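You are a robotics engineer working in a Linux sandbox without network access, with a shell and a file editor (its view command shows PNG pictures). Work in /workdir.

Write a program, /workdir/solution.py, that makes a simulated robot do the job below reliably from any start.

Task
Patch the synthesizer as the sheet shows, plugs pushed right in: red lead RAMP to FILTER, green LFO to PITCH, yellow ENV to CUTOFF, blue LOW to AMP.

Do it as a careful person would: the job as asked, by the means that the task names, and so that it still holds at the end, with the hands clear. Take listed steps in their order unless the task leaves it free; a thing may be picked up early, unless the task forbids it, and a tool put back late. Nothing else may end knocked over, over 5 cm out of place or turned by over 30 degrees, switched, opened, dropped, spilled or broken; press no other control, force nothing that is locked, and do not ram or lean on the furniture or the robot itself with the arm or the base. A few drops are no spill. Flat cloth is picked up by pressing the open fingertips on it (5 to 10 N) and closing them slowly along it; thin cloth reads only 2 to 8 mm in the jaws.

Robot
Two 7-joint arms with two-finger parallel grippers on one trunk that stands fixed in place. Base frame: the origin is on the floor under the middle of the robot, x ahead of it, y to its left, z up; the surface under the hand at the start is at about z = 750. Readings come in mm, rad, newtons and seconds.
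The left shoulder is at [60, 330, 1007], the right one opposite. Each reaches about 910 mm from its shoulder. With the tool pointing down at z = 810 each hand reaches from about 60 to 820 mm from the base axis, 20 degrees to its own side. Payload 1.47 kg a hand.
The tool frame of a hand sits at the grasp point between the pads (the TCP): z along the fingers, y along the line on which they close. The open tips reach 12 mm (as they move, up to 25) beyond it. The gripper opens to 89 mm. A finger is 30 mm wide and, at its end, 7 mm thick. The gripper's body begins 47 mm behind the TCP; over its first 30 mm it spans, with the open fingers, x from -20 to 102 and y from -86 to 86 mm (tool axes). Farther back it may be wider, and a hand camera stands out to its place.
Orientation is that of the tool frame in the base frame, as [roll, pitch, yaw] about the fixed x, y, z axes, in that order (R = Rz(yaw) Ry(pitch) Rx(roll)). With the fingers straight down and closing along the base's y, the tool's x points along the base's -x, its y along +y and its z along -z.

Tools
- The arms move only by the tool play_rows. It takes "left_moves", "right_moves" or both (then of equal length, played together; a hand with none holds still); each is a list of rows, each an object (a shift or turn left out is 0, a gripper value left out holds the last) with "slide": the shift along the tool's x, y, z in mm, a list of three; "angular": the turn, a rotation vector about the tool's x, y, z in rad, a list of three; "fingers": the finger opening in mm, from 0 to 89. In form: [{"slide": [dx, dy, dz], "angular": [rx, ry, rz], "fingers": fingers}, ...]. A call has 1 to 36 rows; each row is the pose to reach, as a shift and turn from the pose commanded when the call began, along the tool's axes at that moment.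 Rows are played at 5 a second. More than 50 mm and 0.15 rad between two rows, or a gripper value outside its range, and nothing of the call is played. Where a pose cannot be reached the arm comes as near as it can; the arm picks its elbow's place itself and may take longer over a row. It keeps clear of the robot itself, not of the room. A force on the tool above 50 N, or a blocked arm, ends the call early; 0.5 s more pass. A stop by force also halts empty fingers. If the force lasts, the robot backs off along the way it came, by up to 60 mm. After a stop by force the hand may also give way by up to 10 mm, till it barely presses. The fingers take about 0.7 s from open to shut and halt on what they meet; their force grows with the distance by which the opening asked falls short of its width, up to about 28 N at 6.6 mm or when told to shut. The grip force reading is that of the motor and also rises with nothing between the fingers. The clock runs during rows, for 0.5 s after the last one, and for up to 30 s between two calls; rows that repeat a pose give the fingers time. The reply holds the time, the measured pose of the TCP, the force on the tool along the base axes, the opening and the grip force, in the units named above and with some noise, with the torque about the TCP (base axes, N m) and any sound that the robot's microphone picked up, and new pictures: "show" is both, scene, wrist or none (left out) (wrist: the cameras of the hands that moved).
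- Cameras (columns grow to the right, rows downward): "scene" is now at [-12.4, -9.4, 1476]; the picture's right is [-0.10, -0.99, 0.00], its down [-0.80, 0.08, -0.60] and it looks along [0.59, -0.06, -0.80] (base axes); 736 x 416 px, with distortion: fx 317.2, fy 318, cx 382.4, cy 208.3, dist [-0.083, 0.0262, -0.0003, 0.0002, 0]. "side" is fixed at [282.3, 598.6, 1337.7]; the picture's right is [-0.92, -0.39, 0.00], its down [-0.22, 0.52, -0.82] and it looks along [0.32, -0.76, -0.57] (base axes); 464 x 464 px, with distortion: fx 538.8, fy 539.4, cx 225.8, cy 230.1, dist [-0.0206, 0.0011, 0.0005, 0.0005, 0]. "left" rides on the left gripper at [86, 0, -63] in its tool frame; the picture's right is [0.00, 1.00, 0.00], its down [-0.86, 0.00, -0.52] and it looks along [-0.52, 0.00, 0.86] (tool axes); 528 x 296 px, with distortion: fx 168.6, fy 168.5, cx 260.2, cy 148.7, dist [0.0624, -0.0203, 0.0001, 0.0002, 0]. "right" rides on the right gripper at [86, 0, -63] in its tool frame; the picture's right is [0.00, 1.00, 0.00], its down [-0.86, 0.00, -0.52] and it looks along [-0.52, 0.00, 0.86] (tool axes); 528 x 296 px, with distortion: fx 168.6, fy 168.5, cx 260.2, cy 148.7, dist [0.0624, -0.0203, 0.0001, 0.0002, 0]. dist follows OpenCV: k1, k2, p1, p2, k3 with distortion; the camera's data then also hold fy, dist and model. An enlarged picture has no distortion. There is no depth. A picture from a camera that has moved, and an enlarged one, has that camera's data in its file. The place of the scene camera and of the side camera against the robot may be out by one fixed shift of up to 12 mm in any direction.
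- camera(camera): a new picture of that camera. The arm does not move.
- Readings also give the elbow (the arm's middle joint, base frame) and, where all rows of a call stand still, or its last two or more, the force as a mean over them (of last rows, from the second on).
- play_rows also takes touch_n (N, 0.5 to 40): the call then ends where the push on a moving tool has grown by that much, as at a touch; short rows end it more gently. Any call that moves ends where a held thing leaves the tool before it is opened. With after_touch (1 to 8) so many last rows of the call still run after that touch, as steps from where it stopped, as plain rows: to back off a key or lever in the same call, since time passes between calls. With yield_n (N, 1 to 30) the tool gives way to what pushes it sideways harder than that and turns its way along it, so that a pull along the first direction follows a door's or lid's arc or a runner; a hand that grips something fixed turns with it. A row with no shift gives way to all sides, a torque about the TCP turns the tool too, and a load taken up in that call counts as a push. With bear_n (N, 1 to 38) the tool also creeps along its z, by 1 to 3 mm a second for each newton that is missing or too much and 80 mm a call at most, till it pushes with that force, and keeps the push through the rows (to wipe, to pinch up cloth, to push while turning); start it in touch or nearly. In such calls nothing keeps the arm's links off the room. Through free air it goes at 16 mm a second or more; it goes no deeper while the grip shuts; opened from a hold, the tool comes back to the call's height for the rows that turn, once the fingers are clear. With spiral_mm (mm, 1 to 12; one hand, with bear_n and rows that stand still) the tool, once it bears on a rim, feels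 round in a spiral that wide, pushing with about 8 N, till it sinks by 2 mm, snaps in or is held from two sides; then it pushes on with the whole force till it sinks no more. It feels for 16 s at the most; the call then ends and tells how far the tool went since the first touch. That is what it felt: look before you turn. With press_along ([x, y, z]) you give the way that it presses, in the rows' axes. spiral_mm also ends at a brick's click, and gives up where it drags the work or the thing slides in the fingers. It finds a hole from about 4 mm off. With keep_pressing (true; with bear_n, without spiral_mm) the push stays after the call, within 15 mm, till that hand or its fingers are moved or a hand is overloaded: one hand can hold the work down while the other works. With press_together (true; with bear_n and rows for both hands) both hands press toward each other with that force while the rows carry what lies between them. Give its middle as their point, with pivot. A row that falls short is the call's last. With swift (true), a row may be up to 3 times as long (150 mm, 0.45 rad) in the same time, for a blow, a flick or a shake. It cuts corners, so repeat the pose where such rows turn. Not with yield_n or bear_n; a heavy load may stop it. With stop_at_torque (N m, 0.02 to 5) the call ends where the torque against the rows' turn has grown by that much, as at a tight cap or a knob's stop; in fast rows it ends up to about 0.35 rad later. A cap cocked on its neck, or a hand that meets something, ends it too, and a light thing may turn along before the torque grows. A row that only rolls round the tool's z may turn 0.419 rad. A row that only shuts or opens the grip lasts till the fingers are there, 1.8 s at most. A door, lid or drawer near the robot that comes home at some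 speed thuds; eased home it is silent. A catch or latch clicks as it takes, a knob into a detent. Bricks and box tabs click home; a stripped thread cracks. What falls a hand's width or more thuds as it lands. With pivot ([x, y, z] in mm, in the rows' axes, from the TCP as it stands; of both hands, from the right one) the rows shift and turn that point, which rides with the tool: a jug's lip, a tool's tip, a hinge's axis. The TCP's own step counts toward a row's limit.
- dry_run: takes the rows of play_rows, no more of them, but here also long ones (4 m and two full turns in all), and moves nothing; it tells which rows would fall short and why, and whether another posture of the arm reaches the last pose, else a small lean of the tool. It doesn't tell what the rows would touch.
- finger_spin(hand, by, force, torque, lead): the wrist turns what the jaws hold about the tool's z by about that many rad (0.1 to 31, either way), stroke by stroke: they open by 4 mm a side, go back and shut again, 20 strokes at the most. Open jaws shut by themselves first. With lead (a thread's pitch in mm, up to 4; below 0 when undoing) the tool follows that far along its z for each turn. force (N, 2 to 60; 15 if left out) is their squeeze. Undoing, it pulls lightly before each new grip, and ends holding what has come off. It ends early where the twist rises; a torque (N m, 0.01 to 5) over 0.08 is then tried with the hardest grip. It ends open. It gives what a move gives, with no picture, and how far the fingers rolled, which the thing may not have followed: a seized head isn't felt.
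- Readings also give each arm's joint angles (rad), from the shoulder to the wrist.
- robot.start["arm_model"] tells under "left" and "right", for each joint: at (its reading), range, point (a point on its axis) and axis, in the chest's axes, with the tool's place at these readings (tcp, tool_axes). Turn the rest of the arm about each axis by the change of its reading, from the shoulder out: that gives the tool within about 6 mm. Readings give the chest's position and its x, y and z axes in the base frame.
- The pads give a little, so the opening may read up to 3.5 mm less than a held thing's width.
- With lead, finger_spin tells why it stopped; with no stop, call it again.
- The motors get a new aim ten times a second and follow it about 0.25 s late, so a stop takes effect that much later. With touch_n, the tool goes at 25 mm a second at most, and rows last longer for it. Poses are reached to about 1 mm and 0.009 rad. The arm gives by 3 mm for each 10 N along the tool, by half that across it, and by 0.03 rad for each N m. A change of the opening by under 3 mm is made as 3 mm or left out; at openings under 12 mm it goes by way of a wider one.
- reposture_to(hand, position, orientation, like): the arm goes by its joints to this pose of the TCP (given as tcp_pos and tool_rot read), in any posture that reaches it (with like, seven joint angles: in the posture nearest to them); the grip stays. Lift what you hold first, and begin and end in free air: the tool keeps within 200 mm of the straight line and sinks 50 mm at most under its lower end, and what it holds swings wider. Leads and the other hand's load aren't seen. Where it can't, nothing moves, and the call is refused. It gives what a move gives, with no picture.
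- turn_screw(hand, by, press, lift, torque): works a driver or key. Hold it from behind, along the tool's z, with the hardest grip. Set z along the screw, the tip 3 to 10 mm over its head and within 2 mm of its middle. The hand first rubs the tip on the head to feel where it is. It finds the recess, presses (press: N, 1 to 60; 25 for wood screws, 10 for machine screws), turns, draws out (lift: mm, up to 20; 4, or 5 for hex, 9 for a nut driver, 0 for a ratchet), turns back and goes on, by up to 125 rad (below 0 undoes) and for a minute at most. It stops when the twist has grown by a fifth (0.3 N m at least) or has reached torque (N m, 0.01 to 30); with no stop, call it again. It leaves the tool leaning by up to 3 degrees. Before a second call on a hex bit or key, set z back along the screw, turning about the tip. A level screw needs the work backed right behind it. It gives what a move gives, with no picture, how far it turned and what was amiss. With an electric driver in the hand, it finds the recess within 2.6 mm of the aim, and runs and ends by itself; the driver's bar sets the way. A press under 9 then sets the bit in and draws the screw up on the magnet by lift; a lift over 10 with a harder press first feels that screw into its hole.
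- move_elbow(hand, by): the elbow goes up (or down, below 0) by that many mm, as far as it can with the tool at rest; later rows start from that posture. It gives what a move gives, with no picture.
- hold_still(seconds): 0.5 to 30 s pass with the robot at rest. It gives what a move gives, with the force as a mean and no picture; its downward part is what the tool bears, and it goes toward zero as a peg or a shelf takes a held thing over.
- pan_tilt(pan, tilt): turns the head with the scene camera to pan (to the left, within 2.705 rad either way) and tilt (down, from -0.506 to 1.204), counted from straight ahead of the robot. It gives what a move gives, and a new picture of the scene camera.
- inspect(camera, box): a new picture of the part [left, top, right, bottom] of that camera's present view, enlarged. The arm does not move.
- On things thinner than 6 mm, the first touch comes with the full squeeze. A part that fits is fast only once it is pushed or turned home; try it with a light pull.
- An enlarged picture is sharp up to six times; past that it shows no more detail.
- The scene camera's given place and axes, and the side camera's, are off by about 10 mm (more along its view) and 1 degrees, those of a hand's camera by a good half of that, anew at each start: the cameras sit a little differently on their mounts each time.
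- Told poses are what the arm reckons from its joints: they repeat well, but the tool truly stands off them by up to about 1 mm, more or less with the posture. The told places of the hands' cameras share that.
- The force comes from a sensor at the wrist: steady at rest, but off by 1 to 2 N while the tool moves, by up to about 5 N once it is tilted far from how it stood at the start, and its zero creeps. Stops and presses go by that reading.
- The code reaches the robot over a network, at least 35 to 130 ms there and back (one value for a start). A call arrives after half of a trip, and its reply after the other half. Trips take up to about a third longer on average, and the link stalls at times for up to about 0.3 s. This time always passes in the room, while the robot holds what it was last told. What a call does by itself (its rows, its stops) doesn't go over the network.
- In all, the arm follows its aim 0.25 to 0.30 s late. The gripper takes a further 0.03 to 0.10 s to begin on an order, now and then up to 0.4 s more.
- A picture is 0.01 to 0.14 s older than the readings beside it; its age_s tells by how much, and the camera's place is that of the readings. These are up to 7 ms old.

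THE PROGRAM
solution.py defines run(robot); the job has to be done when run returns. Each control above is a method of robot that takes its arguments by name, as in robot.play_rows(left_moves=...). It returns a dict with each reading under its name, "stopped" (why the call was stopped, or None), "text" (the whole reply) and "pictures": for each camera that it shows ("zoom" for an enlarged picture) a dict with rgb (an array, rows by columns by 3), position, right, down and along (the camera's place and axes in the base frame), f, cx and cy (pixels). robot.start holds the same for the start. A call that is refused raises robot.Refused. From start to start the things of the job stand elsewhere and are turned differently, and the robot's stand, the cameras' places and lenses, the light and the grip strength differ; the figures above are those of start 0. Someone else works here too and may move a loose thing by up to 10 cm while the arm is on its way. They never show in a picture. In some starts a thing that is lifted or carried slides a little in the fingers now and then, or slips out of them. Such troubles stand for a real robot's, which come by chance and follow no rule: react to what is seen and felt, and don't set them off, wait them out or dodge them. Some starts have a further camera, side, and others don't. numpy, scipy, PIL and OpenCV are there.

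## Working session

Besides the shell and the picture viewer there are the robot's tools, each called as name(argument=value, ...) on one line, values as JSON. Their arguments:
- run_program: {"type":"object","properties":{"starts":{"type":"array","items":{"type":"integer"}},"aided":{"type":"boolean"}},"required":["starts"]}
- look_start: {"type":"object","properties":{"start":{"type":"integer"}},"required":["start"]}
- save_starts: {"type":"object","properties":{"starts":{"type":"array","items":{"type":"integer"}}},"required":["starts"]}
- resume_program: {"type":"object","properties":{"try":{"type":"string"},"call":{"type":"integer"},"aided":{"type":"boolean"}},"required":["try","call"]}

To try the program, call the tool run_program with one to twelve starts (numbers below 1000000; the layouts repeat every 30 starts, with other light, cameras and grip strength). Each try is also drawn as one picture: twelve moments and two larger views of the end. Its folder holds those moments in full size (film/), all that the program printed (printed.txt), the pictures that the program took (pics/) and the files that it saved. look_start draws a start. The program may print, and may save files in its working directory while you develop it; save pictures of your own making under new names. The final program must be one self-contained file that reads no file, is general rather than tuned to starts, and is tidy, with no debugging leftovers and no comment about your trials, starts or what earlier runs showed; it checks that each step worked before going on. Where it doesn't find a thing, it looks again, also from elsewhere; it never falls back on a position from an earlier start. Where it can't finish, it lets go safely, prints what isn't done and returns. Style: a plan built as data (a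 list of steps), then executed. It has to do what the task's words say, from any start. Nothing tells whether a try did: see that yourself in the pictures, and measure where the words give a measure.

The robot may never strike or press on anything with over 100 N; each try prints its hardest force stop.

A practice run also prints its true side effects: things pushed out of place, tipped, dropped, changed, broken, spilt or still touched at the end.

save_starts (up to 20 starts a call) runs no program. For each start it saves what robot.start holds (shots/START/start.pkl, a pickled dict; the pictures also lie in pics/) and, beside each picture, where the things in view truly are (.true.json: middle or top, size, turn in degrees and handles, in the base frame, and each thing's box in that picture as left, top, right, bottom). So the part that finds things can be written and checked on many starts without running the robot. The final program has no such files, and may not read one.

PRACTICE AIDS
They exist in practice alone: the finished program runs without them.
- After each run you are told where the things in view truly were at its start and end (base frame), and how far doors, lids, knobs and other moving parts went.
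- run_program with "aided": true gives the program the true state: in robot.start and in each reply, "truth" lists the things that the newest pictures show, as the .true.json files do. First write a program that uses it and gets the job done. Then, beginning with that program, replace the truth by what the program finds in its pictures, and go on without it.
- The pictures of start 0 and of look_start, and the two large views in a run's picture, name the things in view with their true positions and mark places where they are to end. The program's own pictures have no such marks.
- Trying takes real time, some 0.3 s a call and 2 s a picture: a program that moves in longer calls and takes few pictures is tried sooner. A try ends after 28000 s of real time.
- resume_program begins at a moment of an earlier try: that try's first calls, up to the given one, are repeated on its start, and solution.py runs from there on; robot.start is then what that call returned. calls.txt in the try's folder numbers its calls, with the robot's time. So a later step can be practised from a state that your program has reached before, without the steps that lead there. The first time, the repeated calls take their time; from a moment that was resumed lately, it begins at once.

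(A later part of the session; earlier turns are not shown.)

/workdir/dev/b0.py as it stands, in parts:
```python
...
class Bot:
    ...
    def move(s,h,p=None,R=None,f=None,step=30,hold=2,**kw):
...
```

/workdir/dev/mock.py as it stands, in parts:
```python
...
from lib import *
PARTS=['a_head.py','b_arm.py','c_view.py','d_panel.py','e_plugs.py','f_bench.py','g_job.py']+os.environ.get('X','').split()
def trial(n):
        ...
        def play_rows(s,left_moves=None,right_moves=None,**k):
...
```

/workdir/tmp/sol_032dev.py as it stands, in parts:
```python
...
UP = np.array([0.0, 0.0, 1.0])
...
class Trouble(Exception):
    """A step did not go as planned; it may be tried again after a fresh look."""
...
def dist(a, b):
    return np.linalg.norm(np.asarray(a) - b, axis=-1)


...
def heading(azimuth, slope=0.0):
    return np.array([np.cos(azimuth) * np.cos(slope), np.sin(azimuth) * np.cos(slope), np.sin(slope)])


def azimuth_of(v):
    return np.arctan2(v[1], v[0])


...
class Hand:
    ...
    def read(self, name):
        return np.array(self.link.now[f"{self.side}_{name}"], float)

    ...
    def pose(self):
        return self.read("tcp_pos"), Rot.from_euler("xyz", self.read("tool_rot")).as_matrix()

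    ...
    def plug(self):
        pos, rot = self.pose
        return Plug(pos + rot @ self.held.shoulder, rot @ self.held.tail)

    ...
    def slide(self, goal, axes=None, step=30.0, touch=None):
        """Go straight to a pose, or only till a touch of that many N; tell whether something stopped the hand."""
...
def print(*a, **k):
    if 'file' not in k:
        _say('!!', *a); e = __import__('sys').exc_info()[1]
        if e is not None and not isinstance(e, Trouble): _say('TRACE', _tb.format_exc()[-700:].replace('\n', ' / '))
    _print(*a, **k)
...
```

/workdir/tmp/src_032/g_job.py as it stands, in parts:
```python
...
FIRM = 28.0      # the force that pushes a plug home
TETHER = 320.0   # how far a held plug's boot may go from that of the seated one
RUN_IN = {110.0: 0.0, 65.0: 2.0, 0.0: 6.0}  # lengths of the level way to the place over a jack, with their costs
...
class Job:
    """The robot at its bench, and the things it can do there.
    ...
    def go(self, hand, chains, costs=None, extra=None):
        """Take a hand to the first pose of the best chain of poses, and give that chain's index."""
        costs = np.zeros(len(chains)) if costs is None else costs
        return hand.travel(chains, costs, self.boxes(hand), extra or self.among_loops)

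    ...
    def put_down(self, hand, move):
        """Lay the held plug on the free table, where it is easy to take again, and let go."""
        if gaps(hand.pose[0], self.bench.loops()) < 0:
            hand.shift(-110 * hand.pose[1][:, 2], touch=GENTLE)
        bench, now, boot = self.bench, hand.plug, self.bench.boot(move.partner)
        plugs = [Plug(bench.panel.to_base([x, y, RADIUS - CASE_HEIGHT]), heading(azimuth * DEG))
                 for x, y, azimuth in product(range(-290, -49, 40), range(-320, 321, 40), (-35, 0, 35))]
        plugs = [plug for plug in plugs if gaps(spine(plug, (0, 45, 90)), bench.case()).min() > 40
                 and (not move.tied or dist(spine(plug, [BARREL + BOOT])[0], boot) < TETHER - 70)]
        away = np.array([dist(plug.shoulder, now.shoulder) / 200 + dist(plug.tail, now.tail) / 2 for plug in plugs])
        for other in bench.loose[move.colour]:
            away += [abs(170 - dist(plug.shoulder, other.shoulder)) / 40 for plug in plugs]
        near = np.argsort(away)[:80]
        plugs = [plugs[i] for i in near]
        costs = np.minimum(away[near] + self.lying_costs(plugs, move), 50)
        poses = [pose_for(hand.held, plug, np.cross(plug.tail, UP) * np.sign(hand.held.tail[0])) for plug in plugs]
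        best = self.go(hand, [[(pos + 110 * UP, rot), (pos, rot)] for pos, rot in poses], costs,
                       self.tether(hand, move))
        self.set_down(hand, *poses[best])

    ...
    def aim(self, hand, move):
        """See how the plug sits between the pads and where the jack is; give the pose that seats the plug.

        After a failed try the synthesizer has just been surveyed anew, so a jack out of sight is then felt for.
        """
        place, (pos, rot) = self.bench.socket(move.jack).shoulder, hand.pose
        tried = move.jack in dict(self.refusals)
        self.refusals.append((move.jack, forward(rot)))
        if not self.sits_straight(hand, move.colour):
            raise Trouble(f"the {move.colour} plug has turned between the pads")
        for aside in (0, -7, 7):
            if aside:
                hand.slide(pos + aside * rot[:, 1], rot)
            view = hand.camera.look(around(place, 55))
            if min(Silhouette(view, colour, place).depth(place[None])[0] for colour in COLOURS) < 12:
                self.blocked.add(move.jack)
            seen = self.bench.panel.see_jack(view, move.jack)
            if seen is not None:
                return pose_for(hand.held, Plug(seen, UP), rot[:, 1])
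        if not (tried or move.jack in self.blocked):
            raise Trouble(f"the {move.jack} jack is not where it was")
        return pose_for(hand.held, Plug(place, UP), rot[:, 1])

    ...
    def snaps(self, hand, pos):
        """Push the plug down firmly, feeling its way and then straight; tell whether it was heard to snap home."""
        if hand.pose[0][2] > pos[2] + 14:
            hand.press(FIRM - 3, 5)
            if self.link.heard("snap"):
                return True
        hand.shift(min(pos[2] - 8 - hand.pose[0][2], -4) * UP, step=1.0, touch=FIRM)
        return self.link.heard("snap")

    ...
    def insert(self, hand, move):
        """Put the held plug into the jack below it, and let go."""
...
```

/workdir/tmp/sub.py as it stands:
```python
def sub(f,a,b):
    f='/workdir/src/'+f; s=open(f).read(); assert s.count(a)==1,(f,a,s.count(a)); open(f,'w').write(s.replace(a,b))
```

```bash
cd /workdir; python3 - <<'E'
import glob,re,numpy as np
nums=lambda s:np.array(re.findall(r'-?\d+\.?\d*',s),float)
rows=[]
for d in sorted(glob.glob('runs/03[12]_start*')+glob.glob('runs/02[789]_start*')):
    L=open(d+'/calls.log').read().split('\n')
    for i,l in enumerate(L):
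        if 'push_home play_rows' in l and "'touch_n': 28" in l:
            j=i
            while 'insert play_rows' not in L[j]: j-=1
            seat=nums(L[j].split('[')[1].split(']')[0])[2]-42
            z=nums(l.split('[')[1].split(']')[0])[2]; F=nums(l.split('F[')[1].split(']')[0]); F0=nums(L[j].split('F[')[1].split(']')[0]); zp=nums(L[i-1].split('[')[1].split(']')[0])[2]
            rows.append((d[5:].replace('_start','_'),l.split()[0],round(zp-seat,1),round(z-seat,1),(F-F0).round(0),'snap' in l,'stopped' in l,l.split(' op ')[1].split()[1]))
s=[r for r in rows if r[5]]
print(len(rows),len(s)); print('snap dz',np.percentile([r[3] for r in s],[0,10,50,90,100]),'Fz',np.percentile([r[4][2] for r in s],[0,10,50,90,100]),'stopped',np.mean([r[6] for r in s]))
for r in rows:
    if not r[5]: print(*r)
print()
for r in s:
    if r[4][2]<16 and not r[6]: print(*r)
E
```

```text
81 54
snap dz [-3.2  -1.97 -0.9   0.44  6.9 ] Fz [10.  10.3 14.  17.  24. ] stopped 0.0
027_34 214 0.7 0.5 [-5. -5. 20.] False False 27.8
027_34 219 -1.0 -1.2 [-2. -3.  9.] False False 27.9
027_36 280 11.2 9.4 [-2.  1.  0.] False True 28.2
027_36 285 16.6 11.9 [-10.  -6.  27.] False False 27.7
027_40 172 -1.9 -1.9 [-6.  5. 14.] False False 27.3
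027_40 339 -3.6 -3.7 [-4. -2. 12.] False False 28.0
027_51 366 7.3 6.8 [-9. -7. 26.] False False 27.5
028_50 176 11.9 1.8 [-6.  4. 18.] False False 28.1
028_50 181 0.5 0.3 [-4.  3. 11.] False False 28.1
028_58 512 1.8 1.5 [-8.  4. 20.] False False 27.9
028_58 517 -1.8 -1.9 [-6.  2.  8.] False False 28.1
028_58 705 18.5 9.7 [ 3. -0. 18.] False False 28.1
028_58 710 4.7 4.6 [3. 2. 7.] False False 27.9
028_60 173 1.1 0.8 [-6.  5. 16.] False False 27.6
028_60 178 -0.2 -0.3 [-3.  2.  9.] False False 28.0
028_77 152 12.4 5.5 [-8.  5. 22.] False False 27.0
028_77 157 -1.0 -1.1 [-2.  2.  7.] False False 26.8
029_88 349 11.0 -1.0 [-4. -3. 12.] False False 28.4
031_125 190 12.6 1.6 [-5.  3. 14.] False False 27.3
031_150 255 2.3 1.9 [-5.  6. 19.] False False 28.1
031_150 261 8.9 8.4 [-4.  5. 17.] False False 27.6
032_193 307 -0.3 -0.8 [-6. -3. 20.] False False 25.6
032_195 100 13.8 2.5 [-3.  3. 13.] False False 28.0
032_197 67 12.0 0.0 [-4.  3. 12.] False False 27.6
032_197 371 10.5 9.1 [-4.  1.  2.] False True 27.9
032_197 377 16.5 12.8 [-11.  -3.  25.] False False 28.0
032_203 330 14.3 -0.8 [-4. -5. 13.] False False 27.8

027_33 137 10.6 -1.8 [-4.  3. 13.] True False 28.5
027_33 222 12.0 -0.4 [-4. -2. 15.] True False 27.7
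027_38 67 10.7 -1.8 [-4.  4. 13.] True False 27.7
027_38 139 11.0 -1.1 [-3.  3. 13.] True False 28.1
027_40 67 11.0 -1.6 [-5.  4. 15.] True False 27.8
027_51 251 13.2 0.5 [-5. -4. 15.] True False 27.9
027_54 67 13.0 -0.3 [-3.  4. 13.] True False 28.2
027_54 179 11.5 -1.9 [-4.  3. 12.] True False 28.1
027_55 67 12.7 -1.7 [-5.  2. 12.] True False 28.1
027_55 169 12.2 -0.5 [-5.  2. 12.] True False 27.3
027_56 99 11.3 -1.4 [-4. -3. 14.] True False 28.1
028_41 67 10.4 -2.1 [-4.  2. 11.] True False 27.5
028_44 99 13.6 -0.8 [-5.  3. 14.] True False 27.9
028_50 67 10.7 -2.1 [-3.  3. 14.] True False 28.0
028_50 139 13.9 -2.0 [-3.  4. 14.] True False 28.0
028_53 137 13.0 -0.2 [-3.  2. 12.] True False 27.1
028_58 99 13.6 -0.2 [-4. -2. 10.] True False 27.9
028_60 67 10.6 -1.8 [-3.  4. 14.] True False 28.2
028_60 100 10.8 -1.7 [-3.  3. 12.] True False 27.4
028_99 66 11.7 -1.2 [-4.  3. 15.] True False 27.5
028_99 138 11.1 -1.9 [-5.  3. 15.] True False 28.0
028_99 170 12.4 -2.4 [-2.  3. 10.] True False 27.7
029_111 66 11.6 -0.7 [-5.  2. 14.] True False 27.9
029_118 233 12.1 -0.9 [-5.  2. 12.] True False 27.7
029_118 302 13.2 0.7 [-6. -3. 15.] True False 28.1
031_120 67 11.6 -0.9 [-3.  5. 13.] True False 26.9
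031_120 100 12.6 -0.2 [-5.  4. 15.] True False 27.0
031_120 177 13.1 -0.6 [-5.  4. 15.] True False 27.2
031_121 67 12.3 0.0 [-4.  4. 14.] True False 27.9
031_125 100 9.5 -1.0 [-5.  2. 11.] True False 28.0
031_125 196 8.2 5.8 [-4.  2. 10.] True False 27.7
031_150 208 9.2 -3.2 [-2.  1. 12.] True False 28.5
032_194 98 11.0 -1.5 [-5.  3. 14.] True False 27.7
032_195 106 10.1 6.9 [-4.  2. 10.] True False 27.9
032_195 178 12.2 -0.9 [-3.  2. 10.] True False 27.7
032_196 141 13.3 -0.8 [-5.  4. 14.] True False 28.4
032_198 151 11.8 -1.9 [-4.  2. 15.] True False 24.7
032_201 67 13.4 -0.5 [-5.  3. 13.] True False 28.3
032_201 136 13.4 -0.8 [-5.  3. 14.] True False 27.4
032_201 342 11.9 -0.7 [-5. -4. 15.] True False 27.8
032_203 170 12.7 -0.9 [-2.  2. 10.] True False 27.8
032_203 257 13.3 -1.2 [-5. -3. 14.] True False 27.9
```

```bash
cd /workdir; cat > solution.py <<'E'
import numpy as np
from scipy.spatial.transform import Rotation as Rot
def run(robot):
    s = robot.start
    pos = np.array(s['left_tcp_pos']); rot = Rot.from_euler('xyz', s['left_tool_rot']).as_matrix()
    shift = np.array([0, 0, 831.2 - 28 - pos[2]]) @ rot
    rows = [{'slide': (shift * k / 35).tolist()} for k in range(1, 36)]
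    r = robot.play_rows(left_moves=rows + rows[-1:], touch_n=28)
    print(pos, r['left_tcp_pos'], r['left_wrist_force'], r.get('heard'), r['stopped'])
    r = robot.play_rows(left_moves=[{'fingers': 24}] * 4)
    print(r['left_tcp_pos'], r['left_wrist_force'], r.get('heard'), r['stopped'])
E
```

```text
(no output)
```

resume_program(try="runs/032_start197", call=66, aided=true)

```text
start 197: the program ran to its end; ended at 141 s after 2 calls; force stops 0; side effects: none; picture: runs/033_start197/film.png
truly, at the start (base frame, mm): red patch lead middle [621.0, 180.0, 753.0]; red plug middle [490.0, 178.0, 757.0], turned 100.0 degrees; red plug middle [497.0, 137.0, 757.0], turned 100.0 degrees; green patch lead middle [649.0, 30.0, 753.0]; green plug middle [517.0, 39.0, 758.0], turned 96.0 degrees; green plug middle [522.0, -3.0, 758.0], turned 95.0 degrees; yellow patch lead middle [594.0, -134.0, 801.0]; yellow plug middle [492.0, -164.0, 757.0], turned 106.0 degrees; yellow plug middle [504.0, -205.0, 757.0], turned 106.0 degrees; blue patch lead middle [709.0, -273.0, 753.0]; blue plug middle [590.0, -329.0, 757.0], turned 125.0 degrees; blue plug middle [614.0, -364.0, 757.0], turned 125.0 degrees; synthesizer tune knob middle [738.0, 9.0, 814.0], turned to 135.0 degrees (shut 0.0, open 270.0); patch synthesizer middle [684.0, -76.0, 779.0], turned -89.0 degrees; synthesizer level knob middle [741.0, -159.0, 814.0], turned to 135.0 degrees (shut 0.0, open 270.0); synthesizer speed knob middle [739.0, -47.0, 814.0], turned to 135.0 degrees (shut 0.0, open 270.0)
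truly, at the end (base frame, mm): red patch lead middle [606.0, -118.0, 840.0]; red plug middle [479.0, -88.0, 758.0], turned -37.0 degrees; red plug middle [635.0, -32.0, 813.0], turned 10.0 degrees; green patch lead middle [649.0, 31.0, 753.0]; green plug middle [518.0, 39.0, 758.0], turned 96.0 degrees; green plug middle [522.0, -3.0, 758.0], turned 96.0 degrees; yellow patch lead middle [595.0, -140.0, 799.0]; yellow plug middle [491.0, -171.0, 757.0], turned 116.0 degrees; yellow plug middle [496.0, -208.0, 757.0], turned 115.0 degrees; blue patch lead middle [709.0, -273.0, 753.0]; blue plug middle [590.0, -329.0, 757.0], turned 125.0 degrees; blue plug middle [614.0, -364.0, 757.0], turned 125.0 degrees; patch synthesizer middle [684.0, -76.0, 779.0], turned -89.0 degrees; synthesizer tune knob middle [738.0, 9.0, 815.0], turned to 135.0 degrees (shut 0.0, open 270.0); synthesizer speed knob middle [739.0, -47.0, 814.0], turned to 135.0 degrees (shut 0.0, open 270.0); synthesizer decay knob middle [740.0, -103.0, 814.0], turned to 135.0 degrees (shut 0.0, open 270.0)
truly, parts that move: synthesizer tune knob turns from 0 (shut) to 270 (open) degrees: 135 at the start, 135 to 135 on the way, 135 at the end; synthesizer level knob turns from 0 (shut) to 270 (open) degrees: 135 at the start, 135 to 135 on the way, 135 at the end; synthesizer speed knob turns from 0 (shut) to 270 (open) degrees: 135 at the start, 135 to 135 on the way, 135 at the end; synthesizer decay knob turns from 0 (shut) to 270 (open) degrees: 135 at the start, 135 to 135 on the way, 135 at the end
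[634.4  -9.5 843.1] [634.6, -10.4, 828.0] [-2.2, 0.1, 1.7] snap stopped in row 30 (left hand): the force on the tool changed by as much as was asked; the commanded pose now lies on the row's line, as far along as the tool got
[635.4, -10.5, 826.6] [-0.1, -0.2, 0.0] None None
```

```bash
cd /workdir; python3 - <<'E'
import sys; sys.path.insert(0,'tmp')
from sub import sub
sub('g_job.py','''        hand.shift(min(pos[2] - 8 - hand.pose[0][2], -4) * UP, step=1.0, touch=FIRM)
''','''        hand.shift((pos[2] - GIVE - hand.pose[0][2]) * UP, step=1.0, touch=FIRM)
''')
sub('g_job.py','''TETHER = 320.0   #''','''GIVE = 28.0      # the arm gives by less than this under that force
TETHER = 285.0   #''')
sub('g_job.py','''                hand.slide(pos + aside * rot[:, 1], rot)
''','''                hand.slide(pos + aside * rot[:, 1] - 15 * UP, rot)
''')
sub('g_job.py','''boot) < TETHER - 70)]
        away = np.array([dist(plug.shoulder, now.shoulder) / 200 + dist(plug.tail, now.tail) / 2 for plug in plugs])
''','''boot) < TETHER - 35)]
        away = np.array([dist(plug.shoulder, now.shoulder) / 200 + dist(plug.tail, now.tail) / 2 for plug in plugs])
        if move.tied:
            away += [3 * dist(plug.tail, heading(azimuth_of(boot - plug.shoulder))) for plug in plugs]
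''')
sub('g_job.py','''"""Lay the held plug on the free table, where it is easy to take again, and let go."""''','''"""Lay the held plug on the free table, easy to take again and with its cord unfolded, and let go."""''')
E
dev/mk.sh
cat > src/y_pd.py <<'E'

_ins = Job.insert
_once = set()
def _insert(self, hand, move):
    if move.tied and move.jack not in _once:
        _once.add(move.jack); raise Trouble('forced')
    return _ins(self, hand, move)
Job.insert = _insert
E
X=y_pd.py python3 dev/mock.py 0 13 5 17 | grep -v -E "FILTER|PITCH|CUTOFF|AMP  " 
```

```text
1787 solution.py
== 0 [525. -92.   0.] ~2.4 ~1.1 ~1.7 ~0.9
  !! push a red plug into RAMP: forced ~0.7 ~0.9 ~0.4
  LFO    l [300.  26.] -9 lean 9  c4.3 ~1.1 ~1.2 az 22 ~1.7
  !! push a green plug into LFO: forced ~1.4 ~0.9 ~0.5
  LFO    l [ 275. -132.] 35 lean 9  c4.3 ~1.7 az 15 ~2.3 ~1.1
  ENV    r [ 298. -137.] 0 lean 15  c5.4 ~1.7 ~1.2 az 75 ~3.7
  !! push a yellow plug into ENV: forced ~1.3 ~0.5 ~0.8
  ENV    r [275.  28.] -35 lean 15  c4.8 ~2.7 ~1.0 az 75 ~1.9 ~1.3
  LOW    r [ 307. -126.] -18 lean 15  c4.8 ~1.0 ~2.2 az 75 ~2.0
  !! push a blue plug into LOW: forced ~0.5 ~0.7
  LOW    r [ 435. -372.] 35 lean 9  c4.0 ~1.9 az 82 ~1.8
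  !! The synthesizer is patched. 26s
== 13 [503.   -82.     2.98] ~2.6 ~1.0 ~1.4 ~1.2
  !! push a red plug into RAMP: forced ~1.4 ~0.7 ~0.6
  LFO    l [272.  -4.] 3 lean 9  c4.4 ~1.8 az 23 ~1.8
  !! push a green plug into LFO: forced ~1.5 ~0.6 ~0.6
  LFO    l [ 255. -135.] 35 lean 9  c4.3 ~1.7 az 23 ~1.0 ~1.3 ~1.3
  ENV    r [ 279. -111.] -6 lean 15  c5.5 ~1.2 ~1.9 az 75 ~3.8
  !! push a yellow plug into ENV: forced ~1.1 ~0.9
  ENV    r [247.  25.] -35 lean 9  c5.1 ~3.3 ~0.7 az 75 ~2.3 ~0.8
  LOW    r [ 296. -101.] -24 lean 15  c4.9 ~1.8 ~1.4 az 90 ~1.9
  !! push a blue plug into LOW: forced ~0.5 ~0.7
  LOW    r [ 428. -366.] 35 lean 9  c4.0 ~2.0 az 82 ~2.1
  !! The synthesizer is patched. 26s
== 5 [672.    19.    -6.96] ~2.6 ~0.9 ~1.5 ~0.8
  !! push a red plug into RAMP: forced ~0.6 ~0.7
  LFO    l [458. 136.] -7 lean 9  c4.3 ~1.0 ~1.8 az 22 ~1.9
  !! push a green plug into LFO: forced ~1.2 ~0.7 ~0.6
  LFO    l [414. -30.] 35 lean 9  c4.3 ~2.1 az 23 ~2.0 ~0.9
  ENV    r [441.   2.] -7 lean 9  c4.7 ~3.2 az 75 ~2.4
  !! push a yellow plug into ENV: forced ~0.5 ~0.7
  ENV    r [ 399. -149.] 35 lean 9  c4.6 ~2.4 az 75 ~2.0 ~1.2
  LOW    r [436. -43.] -7 lean 9  c4.0 ~0.8 ~2.5 az 83 ~2.1
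  !! push a blue plug into LOW: forced ~0.5 ~0.7
  LOW    r [ 429. -233.] 35 lean 9  c4.0 ~2.1 az 90 ~2.2
  !! The synthesizer is patched. 25s
== 17 [684.   -76.     0.99] ~2.6 ~1.0 ~1.4 ~1.0
  !! push a red plug into RAMP: forced ~0.9 ~0.9
  LFO    l [458. -18.] 10 lean 9  c4.4 ~1.1 ~0.9 az 23 ~1.8
  !! push a green plug into LFO: forced ~1.4 ~1.3
  LFO    l [ 435. -120.] 35 lean 9  c4.4 ~1.9 az 22 ~1.8 ~0.9
  ENV    r [ 458. -125.] 1 lean 9  c4.2 ~1.8 ~1.0 az 75 ~2.0
  !! push a yellow plug into ENV: forced ~0.5 ~0.7
  ENV    r [ 438. -280.] 35 lean 9  c4.2 ~2.0 az 75 ~1.9 ~1.3
  LOW    r [ 459. -170.] 1 lean 9  c4.0 ~1.2 ~1.4 az 82 ~1.8
  !! push a blue plug into LOW: forced ~0.5 ~0.7
  LOW    r [ 438. -320.] 35 lean 9  c4.0 ~1.9 az 75 ~1.9
  !! The synthesizer is patched. 25s
```

```bash
cd /workdir; rm -rf tmp/src_034; cp -r src tmp/src_034; dev/mk.sh src/z_dev.py
```

```text
1872 solution.py
```

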